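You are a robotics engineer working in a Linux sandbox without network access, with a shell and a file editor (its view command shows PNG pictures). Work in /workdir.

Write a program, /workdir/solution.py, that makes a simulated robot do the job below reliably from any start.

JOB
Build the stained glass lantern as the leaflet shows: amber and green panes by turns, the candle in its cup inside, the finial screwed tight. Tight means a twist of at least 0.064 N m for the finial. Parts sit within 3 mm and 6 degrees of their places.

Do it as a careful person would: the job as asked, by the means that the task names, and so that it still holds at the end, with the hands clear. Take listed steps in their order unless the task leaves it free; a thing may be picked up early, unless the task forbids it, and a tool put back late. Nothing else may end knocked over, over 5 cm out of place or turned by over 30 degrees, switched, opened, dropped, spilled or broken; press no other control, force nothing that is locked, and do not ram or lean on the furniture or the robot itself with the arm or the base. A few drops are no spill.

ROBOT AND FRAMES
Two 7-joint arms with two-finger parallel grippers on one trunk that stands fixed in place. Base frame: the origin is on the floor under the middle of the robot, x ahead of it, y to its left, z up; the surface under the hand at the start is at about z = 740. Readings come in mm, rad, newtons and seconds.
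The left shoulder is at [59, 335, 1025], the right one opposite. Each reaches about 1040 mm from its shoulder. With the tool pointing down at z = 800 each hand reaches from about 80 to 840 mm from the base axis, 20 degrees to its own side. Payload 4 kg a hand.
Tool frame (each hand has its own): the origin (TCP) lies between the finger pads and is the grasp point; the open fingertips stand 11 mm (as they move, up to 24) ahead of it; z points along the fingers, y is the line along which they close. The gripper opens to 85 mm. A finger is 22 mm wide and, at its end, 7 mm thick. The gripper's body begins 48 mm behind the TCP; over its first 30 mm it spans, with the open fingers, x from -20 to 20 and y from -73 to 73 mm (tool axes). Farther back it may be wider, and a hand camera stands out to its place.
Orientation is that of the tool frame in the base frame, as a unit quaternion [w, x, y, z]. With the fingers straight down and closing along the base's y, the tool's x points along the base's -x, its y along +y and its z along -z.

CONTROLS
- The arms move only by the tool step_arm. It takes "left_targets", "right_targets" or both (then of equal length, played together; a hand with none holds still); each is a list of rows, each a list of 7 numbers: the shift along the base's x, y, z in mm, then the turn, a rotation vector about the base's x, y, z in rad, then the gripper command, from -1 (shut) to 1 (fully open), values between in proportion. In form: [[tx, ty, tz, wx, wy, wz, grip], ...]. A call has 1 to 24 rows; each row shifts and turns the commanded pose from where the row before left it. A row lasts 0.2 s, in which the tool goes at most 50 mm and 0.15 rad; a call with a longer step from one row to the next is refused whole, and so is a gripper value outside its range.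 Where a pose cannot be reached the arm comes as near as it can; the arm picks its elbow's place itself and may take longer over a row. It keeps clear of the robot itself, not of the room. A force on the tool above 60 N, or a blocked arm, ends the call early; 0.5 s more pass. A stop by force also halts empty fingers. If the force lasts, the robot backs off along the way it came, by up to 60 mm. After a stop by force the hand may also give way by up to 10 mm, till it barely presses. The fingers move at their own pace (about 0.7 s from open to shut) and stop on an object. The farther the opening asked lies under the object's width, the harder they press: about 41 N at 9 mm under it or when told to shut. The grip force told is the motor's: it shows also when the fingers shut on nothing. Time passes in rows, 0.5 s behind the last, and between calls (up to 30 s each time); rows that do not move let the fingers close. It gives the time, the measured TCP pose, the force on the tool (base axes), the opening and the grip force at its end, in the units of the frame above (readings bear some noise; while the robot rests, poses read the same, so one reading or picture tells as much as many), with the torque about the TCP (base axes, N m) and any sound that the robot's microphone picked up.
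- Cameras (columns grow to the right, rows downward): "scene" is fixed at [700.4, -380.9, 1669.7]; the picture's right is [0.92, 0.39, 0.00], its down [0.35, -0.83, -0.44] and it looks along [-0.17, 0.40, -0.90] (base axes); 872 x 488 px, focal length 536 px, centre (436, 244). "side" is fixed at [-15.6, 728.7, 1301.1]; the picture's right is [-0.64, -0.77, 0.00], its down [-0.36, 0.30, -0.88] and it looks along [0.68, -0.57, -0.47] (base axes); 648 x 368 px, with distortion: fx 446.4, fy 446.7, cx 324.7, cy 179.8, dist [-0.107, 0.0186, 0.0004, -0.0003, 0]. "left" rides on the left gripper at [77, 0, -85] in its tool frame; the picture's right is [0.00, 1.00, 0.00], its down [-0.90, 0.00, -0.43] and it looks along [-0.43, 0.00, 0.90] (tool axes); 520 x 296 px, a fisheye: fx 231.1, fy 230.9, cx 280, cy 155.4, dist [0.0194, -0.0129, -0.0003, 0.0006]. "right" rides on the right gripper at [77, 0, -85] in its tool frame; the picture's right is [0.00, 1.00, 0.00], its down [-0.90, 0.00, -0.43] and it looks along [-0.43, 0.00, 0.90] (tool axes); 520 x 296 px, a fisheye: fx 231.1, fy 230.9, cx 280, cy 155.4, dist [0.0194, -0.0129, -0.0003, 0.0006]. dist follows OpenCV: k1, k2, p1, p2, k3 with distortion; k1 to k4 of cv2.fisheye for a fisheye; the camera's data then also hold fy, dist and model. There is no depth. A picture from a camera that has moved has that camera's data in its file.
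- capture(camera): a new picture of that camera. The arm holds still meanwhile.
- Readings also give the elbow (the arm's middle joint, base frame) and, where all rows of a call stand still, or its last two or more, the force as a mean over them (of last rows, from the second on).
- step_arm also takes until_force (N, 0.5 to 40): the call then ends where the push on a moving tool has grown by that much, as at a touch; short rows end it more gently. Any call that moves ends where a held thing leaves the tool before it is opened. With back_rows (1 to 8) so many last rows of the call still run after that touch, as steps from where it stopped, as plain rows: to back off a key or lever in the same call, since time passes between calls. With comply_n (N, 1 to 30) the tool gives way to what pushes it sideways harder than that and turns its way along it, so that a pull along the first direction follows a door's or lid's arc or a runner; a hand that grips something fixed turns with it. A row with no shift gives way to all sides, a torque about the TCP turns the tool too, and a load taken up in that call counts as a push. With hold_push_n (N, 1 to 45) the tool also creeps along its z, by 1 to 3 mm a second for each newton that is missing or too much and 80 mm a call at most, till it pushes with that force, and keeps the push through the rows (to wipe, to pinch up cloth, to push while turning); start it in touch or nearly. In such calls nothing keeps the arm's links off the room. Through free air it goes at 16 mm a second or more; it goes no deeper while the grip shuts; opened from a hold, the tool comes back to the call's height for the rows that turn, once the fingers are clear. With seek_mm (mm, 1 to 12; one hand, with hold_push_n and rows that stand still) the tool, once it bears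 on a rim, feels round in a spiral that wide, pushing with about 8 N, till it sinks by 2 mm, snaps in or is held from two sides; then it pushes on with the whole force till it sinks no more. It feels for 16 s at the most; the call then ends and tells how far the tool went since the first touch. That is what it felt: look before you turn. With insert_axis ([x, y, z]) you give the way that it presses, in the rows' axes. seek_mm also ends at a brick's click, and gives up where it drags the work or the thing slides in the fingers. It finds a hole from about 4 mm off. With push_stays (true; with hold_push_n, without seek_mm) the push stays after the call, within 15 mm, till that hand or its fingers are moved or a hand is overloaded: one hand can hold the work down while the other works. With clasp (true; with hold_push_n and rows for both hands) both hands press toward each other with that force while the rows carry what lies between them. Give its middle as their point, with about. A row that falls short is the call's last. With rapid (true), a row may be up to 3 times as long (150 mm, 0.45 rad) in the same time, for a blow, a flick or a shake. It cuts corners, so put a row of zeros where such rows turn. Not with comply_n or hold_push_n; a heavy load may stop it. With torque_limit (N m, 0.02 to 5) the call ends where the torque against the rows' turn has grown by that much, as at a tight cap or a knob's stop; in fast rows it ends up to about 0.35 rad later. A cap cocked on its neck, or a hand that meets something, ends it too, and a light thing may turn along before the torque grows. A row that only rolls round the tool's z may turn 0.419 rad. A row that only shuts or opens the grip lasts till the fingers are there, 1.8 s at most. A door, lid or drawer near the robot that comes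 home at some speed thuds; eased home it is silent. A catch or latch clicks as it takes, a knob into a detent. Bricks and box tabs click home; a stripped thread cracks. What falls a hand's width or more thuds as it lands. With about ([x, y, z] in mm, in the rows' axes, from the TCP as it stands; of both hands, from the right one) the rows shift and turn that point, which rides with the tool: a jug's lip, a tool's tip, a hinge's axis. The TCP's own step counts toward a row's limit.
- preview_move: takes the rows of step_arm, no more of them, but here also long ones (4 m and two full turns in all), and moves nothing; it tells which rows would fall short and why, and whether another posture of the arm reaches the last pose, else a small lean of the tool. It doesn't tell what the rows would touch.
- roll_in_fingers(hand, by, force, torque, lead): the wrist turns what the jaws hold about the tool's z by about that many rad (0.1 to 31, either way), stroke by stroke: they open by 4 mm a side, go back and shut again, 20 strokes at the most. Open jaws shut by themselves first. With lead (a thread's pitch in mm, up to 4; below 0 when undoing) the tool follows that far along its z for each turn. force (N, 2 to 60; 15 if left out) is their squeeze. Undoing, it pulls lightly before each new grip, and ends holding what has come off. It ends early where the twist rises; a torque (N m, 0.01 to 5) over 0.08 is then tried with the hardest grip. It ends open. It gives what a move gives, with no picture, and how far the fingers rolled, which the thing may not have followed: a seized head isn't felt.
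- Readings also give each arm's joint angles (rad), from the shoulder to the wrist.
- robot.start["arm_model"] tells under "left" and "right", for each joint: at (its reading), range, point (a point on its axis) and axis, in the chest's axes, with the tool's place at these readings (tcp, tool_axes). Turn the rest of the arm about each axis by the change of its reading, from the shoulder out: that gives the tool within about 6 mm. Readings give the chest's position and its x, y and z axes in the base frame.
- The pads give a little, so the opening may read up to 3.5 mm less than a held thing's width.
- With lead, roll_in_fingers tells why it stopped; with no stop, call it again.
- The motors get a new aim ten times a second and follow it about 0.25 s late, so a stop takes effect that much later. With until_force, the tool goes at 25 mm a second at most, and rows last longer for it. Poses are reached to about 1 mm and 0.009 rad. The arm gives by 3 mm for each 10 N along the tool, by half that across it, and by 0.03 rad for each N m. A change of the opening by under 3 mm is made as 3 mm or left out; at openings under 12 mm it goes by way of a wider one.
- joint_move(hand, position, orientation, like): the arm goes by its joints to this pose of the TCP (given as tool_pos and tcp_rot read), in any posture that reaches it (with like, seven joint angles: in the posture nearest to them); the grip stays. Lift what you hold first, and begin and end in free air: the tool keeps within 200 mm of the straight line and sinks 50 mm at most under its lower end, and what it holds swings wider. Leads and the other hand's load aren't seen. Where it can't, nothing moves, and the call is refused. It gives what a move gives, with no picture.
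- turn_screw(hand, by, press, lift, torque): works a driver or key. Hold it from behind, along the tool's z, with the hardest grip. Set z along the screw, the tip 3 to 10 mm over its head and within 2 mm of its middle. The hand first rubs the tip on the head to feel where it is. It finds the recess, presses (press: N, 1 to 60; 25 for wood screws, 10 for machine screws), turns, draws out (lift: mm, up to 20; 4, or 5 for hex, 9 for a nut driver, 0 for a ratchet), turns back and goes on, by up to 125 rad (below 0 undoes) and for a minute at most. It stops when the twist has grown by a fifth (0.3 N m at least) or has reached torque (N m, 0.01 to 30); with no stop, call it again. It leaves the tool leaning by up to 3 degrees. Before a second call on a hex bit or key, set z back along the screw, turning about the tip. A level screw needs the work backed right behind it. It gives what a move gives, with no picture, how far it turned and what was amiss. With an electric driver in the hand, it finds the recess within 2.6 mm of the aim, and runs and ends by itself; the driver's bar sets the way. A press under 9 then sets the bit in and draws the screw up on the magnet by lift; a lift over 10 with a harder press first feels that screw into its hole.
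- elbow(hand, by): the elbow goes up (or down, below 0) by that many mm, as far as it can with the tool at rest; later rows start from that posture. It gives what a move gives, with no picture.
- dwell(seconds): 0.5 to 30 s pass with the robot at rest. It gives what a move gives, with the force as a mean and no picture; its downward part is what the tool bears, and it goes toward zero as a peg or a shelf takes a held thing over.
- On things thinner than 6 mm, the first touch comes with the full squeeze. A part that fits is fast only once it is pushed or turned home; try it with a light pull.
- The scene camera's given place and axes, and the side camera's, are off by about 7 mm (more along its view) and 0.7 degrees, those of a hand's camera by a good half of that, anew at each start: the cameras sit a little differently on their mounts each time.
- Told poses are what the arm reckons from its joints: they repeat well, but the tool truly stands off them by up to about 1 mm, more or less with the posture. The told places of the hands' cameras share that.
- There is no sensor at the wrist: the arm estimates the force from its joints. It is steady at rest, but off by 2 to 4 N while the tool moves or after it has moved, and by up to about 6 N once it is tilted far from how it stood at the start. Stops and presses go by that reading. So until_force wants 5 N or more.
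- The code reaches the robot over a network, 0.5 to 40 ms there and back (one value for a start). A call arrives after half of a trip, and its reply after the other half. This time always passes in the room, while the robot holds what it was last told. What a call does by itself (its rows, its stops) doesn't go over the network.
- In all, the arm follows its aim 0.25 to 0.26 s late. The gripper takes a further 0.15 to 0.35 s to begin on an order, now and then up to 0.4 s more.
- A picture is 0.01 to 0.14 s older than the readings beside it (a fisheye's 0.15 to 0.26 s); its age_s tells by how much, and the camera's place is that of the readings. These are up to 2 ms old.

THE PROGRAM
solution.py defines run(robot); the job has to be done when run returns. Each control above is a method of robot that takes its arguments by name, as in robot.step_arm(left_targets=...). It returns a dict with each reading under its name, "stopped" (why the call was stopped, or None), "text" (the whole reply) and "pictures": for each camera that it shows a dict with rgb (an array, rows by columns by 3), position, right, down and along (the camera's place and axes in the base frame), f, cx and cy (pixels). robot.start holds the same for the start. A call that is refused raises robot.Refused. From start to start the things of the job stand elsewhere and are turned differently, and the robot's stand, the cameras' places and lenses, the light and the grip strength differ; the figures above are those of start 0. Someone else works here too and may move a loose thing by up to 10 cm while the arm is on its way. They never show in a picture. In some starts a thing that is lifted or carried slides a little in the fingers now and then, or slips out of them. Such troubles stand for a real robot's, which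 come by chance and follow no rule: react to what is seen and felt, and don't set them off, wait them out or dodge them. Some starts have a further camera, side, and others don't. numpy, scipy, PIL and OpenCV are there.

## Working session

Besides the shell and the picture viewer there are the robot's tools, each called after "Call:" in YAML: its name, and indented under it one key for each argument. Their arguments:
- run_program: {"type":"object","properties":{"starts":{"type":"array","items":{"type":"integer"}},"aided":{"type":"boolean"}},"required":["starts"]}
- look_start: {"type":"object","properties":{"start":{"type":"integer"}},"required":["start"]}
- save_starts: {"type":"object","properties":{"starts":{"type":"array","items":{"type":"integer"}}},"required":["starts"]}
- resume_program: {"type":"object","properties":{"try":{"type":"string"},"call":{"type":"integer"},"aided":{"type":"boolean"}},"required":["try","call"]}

Start 0 reads:
time_s: 0.0
left_tool_pos: [501.2, 208.6, 1027.4]
left_tcp_rot: [0.0, 0.0, 1.0, 0.0]
left_wrist_force: [0.0, 0.0, 0.0]
left_wrist_torque: [0.0, 0.0, 0.0]
left_grip_width: 85.2
left_finger_force: 0.0
left_joint angles: [-0.138, 0.443, -0.623, 1.436, 0.26, 1.344, 2.644]
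left_elbow: [234.8, 361.0, 1406.1]
right_tool_pos: [488.7, -238.1, 1056.7]
right_tcp_rot: [0.001, 0.001, 1.0, 0.0]
right_wrist_force: [0.0, 0.0, 0.0]
right_wrist_torque: [0.0, 0.0, 0.0]
right_grip_width: 85.2
right_finger_force: 0.1
right_joint angles: [-0.48, 0.548, -1.168, 1.422, 0.503, 1.494, 2.471]
right_elbow: [246.1, -437.1, 1387.0]
chest position: [-0.1, -0.2, 1024.8]
chest axes: [[1.0, -0.0004, 0.0], [0.0004, 1.0, 0.0], [0.0, 0.0, 1.0]]
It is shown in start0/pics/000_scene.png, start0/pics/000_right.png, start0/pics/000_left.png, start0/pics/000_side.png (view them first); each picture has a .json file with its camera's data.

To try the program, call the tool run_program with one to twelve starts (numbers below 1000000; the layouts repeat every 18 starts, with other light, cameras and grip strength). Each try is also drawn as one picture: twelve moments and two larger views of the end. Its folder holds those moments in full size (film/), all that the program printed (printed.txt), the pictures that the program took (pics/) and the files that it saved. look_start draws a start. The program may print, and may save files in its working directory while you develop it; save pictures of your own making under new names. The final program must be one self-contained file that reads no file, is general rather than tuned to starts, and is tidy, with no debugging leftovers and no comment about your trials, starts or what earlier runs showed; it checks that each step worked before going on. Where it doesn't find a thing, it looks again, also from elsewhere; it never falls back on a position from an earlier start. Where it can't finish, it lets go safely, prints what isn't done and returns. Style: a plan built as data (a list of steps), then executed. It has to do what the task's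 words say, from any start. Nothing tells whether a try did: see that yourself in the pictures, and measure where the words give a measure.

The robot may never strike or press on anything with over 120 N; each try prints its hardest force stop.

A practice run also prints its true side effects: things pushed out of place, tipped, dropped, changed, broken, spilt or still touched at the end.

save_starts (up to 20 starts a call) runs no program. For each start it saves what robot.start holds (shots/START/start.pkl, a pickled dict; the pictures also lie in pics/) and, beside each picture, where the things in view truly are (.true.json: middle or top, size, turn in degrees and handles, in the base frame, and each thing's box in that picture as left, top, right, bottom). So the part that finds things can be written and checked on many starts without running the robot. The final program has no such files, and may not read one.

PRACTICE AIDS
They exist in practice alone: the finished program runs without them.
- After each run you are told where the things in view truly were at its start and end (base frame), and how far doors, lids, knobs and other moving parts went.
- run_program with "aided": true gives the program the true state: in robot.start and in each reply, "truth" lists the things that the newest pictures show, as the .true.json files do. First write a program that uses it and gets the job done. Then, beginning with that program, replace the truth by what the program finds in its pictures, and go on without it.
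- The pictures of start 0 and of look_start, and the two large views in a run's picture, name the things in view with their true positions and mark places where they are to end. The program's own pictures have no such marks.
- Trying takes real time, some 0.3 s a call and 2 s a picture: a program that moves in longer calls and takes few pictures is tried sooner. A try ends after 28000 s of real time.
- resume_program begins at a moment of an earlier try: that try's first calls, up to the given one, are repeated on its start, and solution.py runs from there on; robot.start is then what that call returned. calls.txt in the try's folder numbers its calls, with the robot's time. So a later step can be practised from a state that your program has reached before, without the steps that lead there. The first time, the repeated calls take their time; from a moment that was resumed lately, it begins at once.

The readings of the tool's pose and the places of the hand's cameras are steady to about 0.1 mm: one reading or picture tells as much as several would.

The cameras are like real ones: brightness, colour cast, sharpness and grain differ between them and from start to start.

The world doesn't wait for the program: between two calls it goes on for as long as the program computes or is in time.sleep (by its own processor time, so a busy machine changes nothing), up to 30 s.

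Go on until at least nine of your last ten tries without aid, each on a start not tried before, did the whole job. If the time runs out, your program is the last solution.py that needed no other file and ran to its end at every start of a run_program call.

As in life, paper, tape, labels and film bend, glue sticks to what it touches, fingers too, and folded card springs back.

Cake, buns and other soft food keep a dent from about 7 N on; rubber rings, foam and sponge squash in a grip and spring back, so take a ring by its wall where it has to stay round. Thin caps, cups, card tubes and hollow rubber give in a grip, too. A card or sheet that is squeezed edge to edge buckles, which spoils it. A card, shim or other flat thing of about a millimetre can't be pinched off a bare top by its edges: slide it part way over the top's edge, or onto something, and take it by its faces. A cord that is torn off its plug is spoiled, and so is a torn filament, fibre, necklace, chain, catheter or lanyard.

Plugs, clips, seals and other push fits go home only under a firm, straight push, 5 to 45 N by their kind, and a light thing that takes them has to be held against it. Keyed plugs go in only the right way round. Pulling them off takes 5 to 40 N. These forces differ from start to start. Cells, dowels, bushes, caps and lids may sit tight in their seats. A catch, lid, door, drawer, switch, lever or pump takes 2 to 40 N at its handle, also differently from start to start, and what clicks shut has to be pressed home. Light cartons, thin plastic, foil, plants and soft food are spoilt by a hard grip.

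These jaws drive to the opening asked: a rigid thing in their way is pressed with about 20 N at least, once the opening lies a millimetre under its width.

```bash
cd /workdir; ls -laR . | head -60; nproc; free -g; python3 -c "import sys, cv2, scipy, numpy; print(sys.version, cv2.__version__, scipy.__version__, numpy.__version__)"
```

```text
.:
total 16
drwxr-xr-x  4 agent agent 4096 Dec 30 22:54 .
drwxr-xr-x 22 root  root  4096 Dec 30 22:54 ..
drwxr-xr-x  2 agent agent 4096 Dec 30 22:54 pics
drwxr-xr-x  3 agent agent 4096 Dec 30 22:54 start0

./pics:
total 8
drwxr-xr-x 2 agent agent 4096 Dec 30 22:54 .
drwxr-xr-x 4 agent agent 4096 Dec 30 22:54 ..

./start0:
total 12
drwxr-xr-x 3 agent agent 4096 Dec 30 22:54 .
drwxr-xr-x 4 agent agent 4096 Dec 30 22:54 ..
drwxr-xr-x 2 agent agent 4096 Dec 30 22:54 pics

./start0/pics:
total 1420
drwxr-xr-x 2 agent agent   4096 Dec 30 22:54 .
drwxr-xr-x 3 agent agent   4096 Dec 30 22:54 ..
-rw-r--r-- 1 agent agent    271 Jan  1  1970 000_left.json
-rw-r--r-- 1 agent agent 245331 Jan  1  1970 000_left.png
-rw-r--r-- 1 agent agent    270 Jan  1  1970 000_right.json
-rw-r--r-- 1 agent agent 247325 Jan  1  1970 000_right.png
-rw-r--r-- 1 agent agent    194 Jan  1  1970 000_scene.json
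-rw-r--r-- 1 agent agent 582471 Jan  1  1970 000_scene.png
-rw-r--r-- 1 agent agent    274 Jan  1  1970 000_side.json
-rw-r--r-- 1 agent agent 346207 Jan  1  1970 000_side.png
2
               total        used        free      shared  buff/cache   available
Mem:               3           0           3           0           0           3
Swap:              0           0           0
3.13.15 (main, Aug  5 2026, 12:25:43) [GCC 15.3.0] 4.12.0 1.16.1 2.3.5
```

View /workdir/start0/pics/000_scene.png

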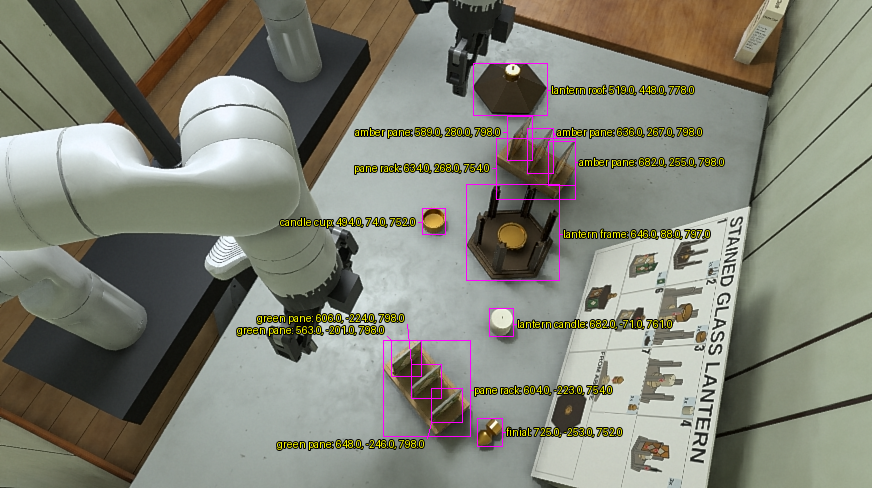

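View /workdir/start0/pics/000_right.png

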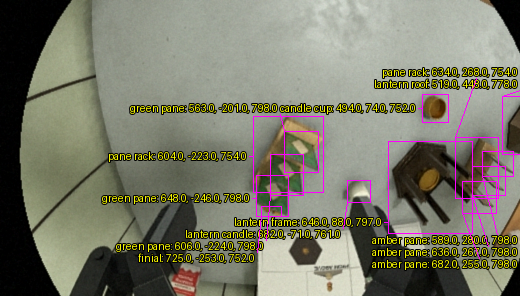

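View /workdir/start0/pics/000_left.png

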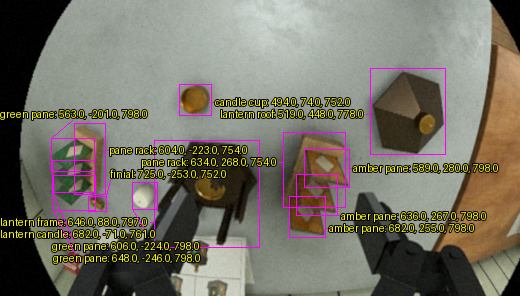

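View /workdir/start0/pics/000_side.png

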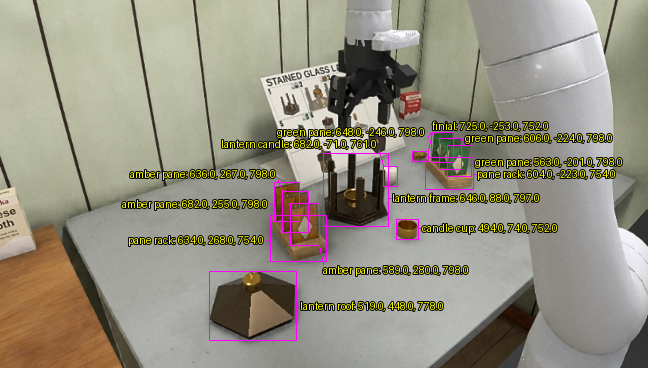

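Call:
save_starts:
  starts: [0,1,2,3,4,5,6,7,8,9,10,11,12,13,14,15,16,17]

```text
shots/0: start.pkl, pics/000_scene.true.json, pics/000_right.true.json, pics/000_left.true.json, pics/000_side.true.json
shots/1: start.pkl, pics/000_scene.true.json, pics/000_right.true.json, pics/000_left.true.json, pics/000_side.true.json
shots/2: start.pkl, pics/000_scene.true.json, pics/000_right.true.json, pics/000_left.true.json, pics/000_side.true.json
shots/3: start.pkl, pics/000_scene.true.json, pics/000_right.true.json, pics/000_left.true.json, pics/000_side.true.json
shots/4: start.pkl, pics/000_scene.true.json, pics/000_right.true.json, pics/000_left.true.json, pics/000_side.true.json
shots/5: start.pkl, pics/000_scene.true.json, pics/000_right.true.json, pics/000_left.true.json, pics/000_side.true.json
shots/6: start.pkl, pics/000_scene.true.json, pics/000_right.true.json, pics/000_left.true.json, pics/000_side.true.json
shots/7: start.pkl, pics/000_scene.true.json, pics/000_right.true.json, pics/000_left.true.json, pics/000_side.true.json
shots/8: start.pkl, pics/000_scene.true.json, pics/000_right.true.json, pics/000_left.true.json, pics/000_side.true.json
shots/9: start.pkl, pics/000_scene.true.json, pics/000_right.true.json, pics/000_left.true.json, pics/000_side.true.json
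shots/10: start.pkl, pics/000_scene.true.json, pics/000_right.true.json, pics/000_left.true.json, pics/000_side.true.json
shots/11: start.pkl, pics/000_scene.true.json, pics/000_right.true.json, pics/000_left.true.json, pics/000_side.true.json
shots/12: start.pkl, pics/000_scene.true.json, pics/000_right.true.json, pics/000_left.true.json, pics/000_side.true.json
shots/13: start.pkl, pics/000_scene.true.json, pics/000_right.true.json, pics/000_left.true.json, pics/000_side.true.json
shots/14: start.pkl, pics/000_scene.true.json, pics/000_right.true.json, pics/000_left.true.json, pics/000_side.true.json
shots/15: start.pkl, pics/000_scene.true.json, pics/000_right.true.json, pics/000_left.true.json, pics/000_side.true.json
shots/16: start.pkl, pics/000_scene.true.json, pics/000_right.true.json, pics/000_left.true.json, pics/000_side.true.json
shots/17: start.pkl, pics/000_scene.true.json, pics/000_right.true.json, pics/000_left.true.json, pics/000_side.true.json
```

```bash
cd /workdir; for f in start0/pics/*.json; do echo $f; cat $f; echo; done; ls -R shots | head -40
```

```text
start0/pics/000_left.json
{"position": [424.8, 208.4, 1111.4], "right": [-0.0006, 1.0, 0.0022], "down": [0.9029, -0.0004, 0.4298], "along": [0.4298, 0.0022, -0.9029], "f": 231.1, "cx": 280.0, "cy": 155.4, "fy": 230.9, "dist": [0.0194, -0.0129, -0.0003, 0.0006], "model": "fisheye", "age_s": 0.226}
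start0/pics/000_right.json
{"position": [412.0, -237.3, 1141.4], "right": [0.0018, 1.0, 0.0031], "down": [0.9025, -0.0029, 0.4306], "along": [0.4306, 0.002, -0.9025], "f": 231.1, "cx": 280.0, "cy": 155.4, "fy": 230.9, "dist": [0.0194, -0.0129, -0.0003, 0.0006], "model": "fisheye", "age_s": 0.197}
start0/pics/000_scene.json
{"position": [700.4, -380.9, 1669.7], "right": [0.9204, 0.3909, 0.0], "down": [0.3514, -0.8274, -0.4381], "along": [-0.1713, 0.4032, -0.8989], "f": 536.5, "cx": 436.0, "cy": 244.0, "age_s": 0.1}
start0/pics/000_side.json
{"position": [-15.6, 728.7, 1301.1], "right": [-0.6403, -0.7681, 0.0], "down": [-0.3612, 0.301, -0.8826], "along": [0.6779, -0.5651, -0.4702], "f": 446.4, "cx": 324.7, "cy": 179.8, "fy": 446.7, "dist": [-0.107, 0.0186, 0.0004, -0.0003, 0], "model": "radial", "age_s": 0.051}
shots:
0
1
10
11
12
13
14
15
16
17
2
3
4
5
6
7
8
9

shots/0:
pics
start.pkl

shots/0/pics:
000_left.json
000_left.png
000_left.true.json
000_right.json
000_right.png
000_right.true.json
000_scene.json
000_scene.png
000_scene.true.json
000_side.json
000_side.png
000_side.true.json

shots/1:
pics
```

```bash
cd /workdir; cat shots/0/pics/000_scene.true.json; echo; python3 -c "
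import pickle
d=pickle.load(open('shots/0/start.pkl','rb'))
for k,v in d.items():
    if k=='pictures':
        for c,p in v.items(): print(c,{a:(b.shape if hasattr(b,'shape') and b.ndim==3 else b) for a,b in p.items()})
    else: print(k,repr(v))
"
```

```text
{"time_s": 0.0, "things": [{"name": "lantern frame", "centre": [646.0, 88.0, 797.0], "size": [166.0, 144.0, 115.0], "yaw": 85.0, "tilt": 0, "foot_top_z": [740.0, 855.0], "box": [466, 184, 559, 280]}, {"name": "candle cup", "centre": [494.0, 74.0, 752.0], "size": [45.0, 45.0, 24.0], "yaw": -109.0, "tilt": 0, "foot_top_z": [740.0, 764.0], "box": [422, 208, 445, 234]}, {"name": "lantern candle", "centre": [682.0, -71.0, 761.0], "size": [38.0, 38.0, 42.0], "yaw": -141.0, "tilt": 0, "foot_top_z": [740.0, 782.0], "box": [489, 308, 513, 336]}, {"name": "amber pane", "centre": [589.0, 280.0, 798.0], "size": [56.0, 4.0, 100.0], "yaw": -105.0, "tilt": 2, "foot_top_z": [748.0, 848.0], "box": [507, 116, 532, 160]}, {"name": "amber pane", "centre": [636.0, 267.0, 798.0], "size": [56.0, 4.0, 100.0], "yaw": -105.0, "tilt": 2, "foot_top_z": [748.0, 848.0], "box": [527, 128, 553, 173]}, {"name": "amber pane", "centre": [682.0, 255.0, 798.0], "size": [56.0, 4.0, 100.0], "yaw": -105.0, "tilt": 2, "foot_top_z": [748.0, 848.0], "box": [548, 141, 575, 185]}, {"name": "green pane", "centre": [563.0, -201.0, 798.0], "size": [56.0, 4.0, 100.0], "yaw": -117.0, "tilt": 2, "foot_top_z": [748.0, 848.0], "box": [391, 340, 421, 376]}, {"name": "green pane", "centre": [606.0, -224.0, 798.0], "size": [56.0, 4.0, 100.0], "yaw": -117.0, "tilt": 2, "foot_top_z": [748.0, 848.0], "box": [411, 364, 441, 398]}, {"name": "green pane", "centre": [648.0, -246.0, 798.0], "size": [56.0, 4.0, 100.0], "yaw": -117.0, "tilt": 2, "foot_top_z": [748.0, 848.0], "box":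 [431, 388, 462, 422]}, {"name": "lantern roof", "centre": [519.0, 448.0, 778.0], "size": [164.0, 142.0, 76.0], "yaw": 81.0, "tilt": 0, "foot_top_z": [740.0, 816.0], "box": [473, 63, 547, 115]}, {"name": "finial", "centre": [725.0, -253.0, 752.0], "size": [25.0, 25.0, 46.0], "yaw": 68.0, "tilt": 89, "foot_top_z": [739.0, 765.0], "box": [477, 418, 502, 446]}, {"name": "pane rack", "centre": [634.0, 268.0, 754.0], "size": [72.0, 140.0, 28.0], "yaw": -105.0, "tilt": 0, "foot_top_z": [740.0, 768.0], "box": [496, 138, 575, 199]}, {"name": "pane rack", "centre": [604.0, -223.0, 754.0], "size": [72.0, 140.0, 28.0], "yaw": -117.0, "tilt": 0, "foot_top_z": [740.0, 768.0], "box": [383, 340, 470, 436]}]}
stopped None
text 'time_s: 0.0\nleft_tool_pos: [501.2, 208.6, 1027.4]\nleft_tcp_rot: [0.0, 0.0, 1.0, 0.0]\nleft_wrist_force: [0.0, 0.0, 0.0]\nleft_wrist_torque: [0.0, 0.0, 0.0]\nleft_grip_width: 85.2\nleft_finger_force: 0.0\nleft_joint angles: [-0.138, 0.443, -0.623, 1.436, 0.26, 1.344, 2.644]\nleft_elbow: [234.8, 361.0, 1406.1]\nright_tool_pos: [488.7, -238.1, 1056.7]\nright_tcp_rot: [0.001, 0.001, 1.0, 0.0]\nright_wrist_force: [0.0, 0.0, 0.0]\nright_wrist_torque: [0.0, 0.0, 0.0]\nright_grip_width: 85.2\nright_finger_force: 0.1\nright_joint angles: [-0.48, 0.548, -1.168, 1.422, 0.503, 1.494, 2.471]\nright_elbow: [246.1, -437.1, 1387.0]\nchest position: [-0.1, -0.2, 1024.8]\nchest axes: [[1.0, -0.0004, 0.0], [0.0004, 1.0, 0.0], [0.0, 0.0, 1.0]]'
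time_s 0.0
left_tool_pos [501.2, 208.6, 1027.4]
left_tcp_rot [0.0, 0.0, 1.0, 0.0]
left_wrist_force [0.0, 0.0, 0.0]
left_wrist_torque [0.0, 0.0, 0.0]
left_grip_width 85.2
left_finger_force 0.0
left_joint angles [-0.138, 0.443, -0.623, 1.436, 0.26, 1.344, 2.644]
left_elbow [234.8, 361.0, 1406.1]
right_tool_pos [488.7, -238.1, 1056.7]
right_tcp_rot [0.001, 0.001, 1.0, 0.0]
right_wrist_force [0.0, 0.0, 0.0]
right_wrist_torque [0.0, 0.0, 0.0]
right_grip_width 85.2
right_finger_force 0.1
right_joint angles [-0.48, 0.548, -1.168, 1.422, 0.503, 1.494, 2.471]
right_elbow [246.1, -437.1, 1387.0]
chest position [-0.1, -0.2, 1024.8]
chest axes [[1.0, -0.0004, 0.0], [0.0004, 1.0, 0.0], [0.0, 0.0, 1.0]]
scene {'position': array([ 700.4, -380.9, 1669.7]), 'right': array([0.9204, 0.3909, 0.    ]), 'down': array([ 0.3514, -0.8274, -0.4381]), 'along': array([-0.1713,  0.4032, -0.8989]), 'f': 536.5, 'cx': 436.0, 'cy': 244.0, 'age_s': 0.1, 'rgb': (488, 872, 3)}
right {'position': array([ 412. , -237.3, 1141.4]), 'right': array([0.0018, 1.    , 0.0031]), 'down': array([ 0.9025, -0.0029,  0.4306]), 'along': array([ 0.4306,  0.002 , -0.9025]), 'f': 231.1, 'cx': 280.0, 'cy': 155.4, 'fy': 230.9, 'dist': array([ 0.0194, -0.0129, -0.0003,  0.0006]), 'model': 'fisheye', 'age_s': 0.197, 'rgb': (296, 520, 3)}
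left {'position': array([ 424.8,  208.4, 1111.4]), 'right': array([-6.0e-04,  1.0e+00,  2.2e-03]), 'down': array([ 9.029e-01, -4.000e-04,  4.298e-01]), 'along': array([ 0.4298,  0.0022, -0.9029]), 'f': 231.1, 'cx': 280.0, 'cy': 155.4, 'fy': 230.9, 'dist': array([ 0.0194, -0.0129, -0.0003,  0.0006]), 'model': 'fisheye', 'age_s': 0.226, 'rgb': (296, 520, 3)}
side {'position': array([ -15.6,  728.7, 1301.1]), 'right': array([-0.6403, -0.7681,  0.    ]), 'down': array([-0.3612,  0.301 , -0.8826]), 'along': array([ 0.6779, -0.5651, -0.4702]), 'f': 446.4, 'cx': 324.7, 'cy': 179.8, 'fy': 446.7, 'dist': array([-0.107 ,  0.0186,  0.0004, -0.0003,  0.    ]), 'model': 'radial', 'age_s': 0.051, 'rgb': (368, 648, 3)}
arm_model {'left': {'at': [-0.13736, 0.44401, -0.62221, 1.4371, 0.26005, 1.34303, 2.644], 'range': [[-3.05433, 3.05433], [-2.19911, 2.19911], [-3.05433, 3.05433], [0.03491, 2.53073], [-3.05433, 3.05433], [-2.04204, 2.04204], [-3.05433, 3.05433]], 'point': [[60.0, 330.0, -128.4], [59.3, 335.3, 0.0], [147.9, 354.0, 190.0], [234.8, 360.8, 381.6], [410.7, 258.3, 336.1], [501.3, 209.0, 312.2], [501.2, 208.8, 144.8]], 'axis': [[0.0, 0.0, -1.0], [-0.137, 0.9906, 0.0], [0.4255, 0.0588, 0.903], [0.4101, 0.877, -0.2504], [0.8562, -0.4648, -0.2256], [0.4771, 0.8789, 0.0001], [0.0002, 0.0, -1.0]], 'slides': [False, False, False, False, False, False, False], 'tcp': [501.3, 208.8, 2.7], 'tool_axes': [[-1.0, -0.0003, -0.0002], [-0.0003, 1.0, 0.0], [0.0002, 0.0, -1.0]]}, 'right': {'at': [-0.48084, 0.54838, -1.16815, 1.42244, 0.50213, 1.4933, 2.47104], 'range': [[-3.05433, 3.05433], [-2.19911, 2.19911], [-3.05433, 3.05433], [0.03491, 2.53073], [-3.05433, 3.05433], [-2.04204, 2.04204], [-3.05433, 3.05433]], 'point': [[60.0, -330.0, -128.4], [57.5, -334.8, 0.0], [151.8, -391.1, 179.5], [245.8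, -437.3, 362.1], [405.6, -304.0, 349.3], [488.3, -238.4, 341.3], [488.5, -238.1, 173.8]], 'axis': [[0.0, 0.0, 1.0], [0.4625, 0.8866, 0.0], [-0.4623, 0.2411, -0.8533], [-0.5149, 0.7105, 0.4797], [-0.7824, -0.6182, 0.0759], [-0.62, 0.7846, -0.0002], [-0.0014, -0.0008, 1.0]], 'slides': [False, False, False, False, False, False, False], 'tcp': [488.7, -238.0, 31.8], 'tool_axes': [[-1.0, 0.0019, -0.0014], [0.0019, 1.0, 0.0008], [0.0014, 0.0008, -1.0]]}}
```

```bash
cd /workdir; mkdir -p tmp; python3 -c "
import cv2,numpy as np
im=cv2.imread('shots/0/pics/000_scene.png')
c=im[200:488,520:760]
c=cv2.rotate(c,cv2.ROTATE_90_COUNTERCLOCKWISE)
cv2.imwrite('tmp/leaf.png',cv2.resize(c,None,fx=4,fy=4,interpolation=cv2.INTER_CUBIC))
ims=[cv2.imread(f'shots/{i}/pics/000_scene.png') for i in range(18)]
for k in range(3):
    s=ims[k*6:k*6+6]
    cv2.imwrite(f'tmp/sheet{k}.png',np.vstack([np.hstack(s[j*2:j*2+2]) for j in range(3)]))
"
```

```text
(no output)
```

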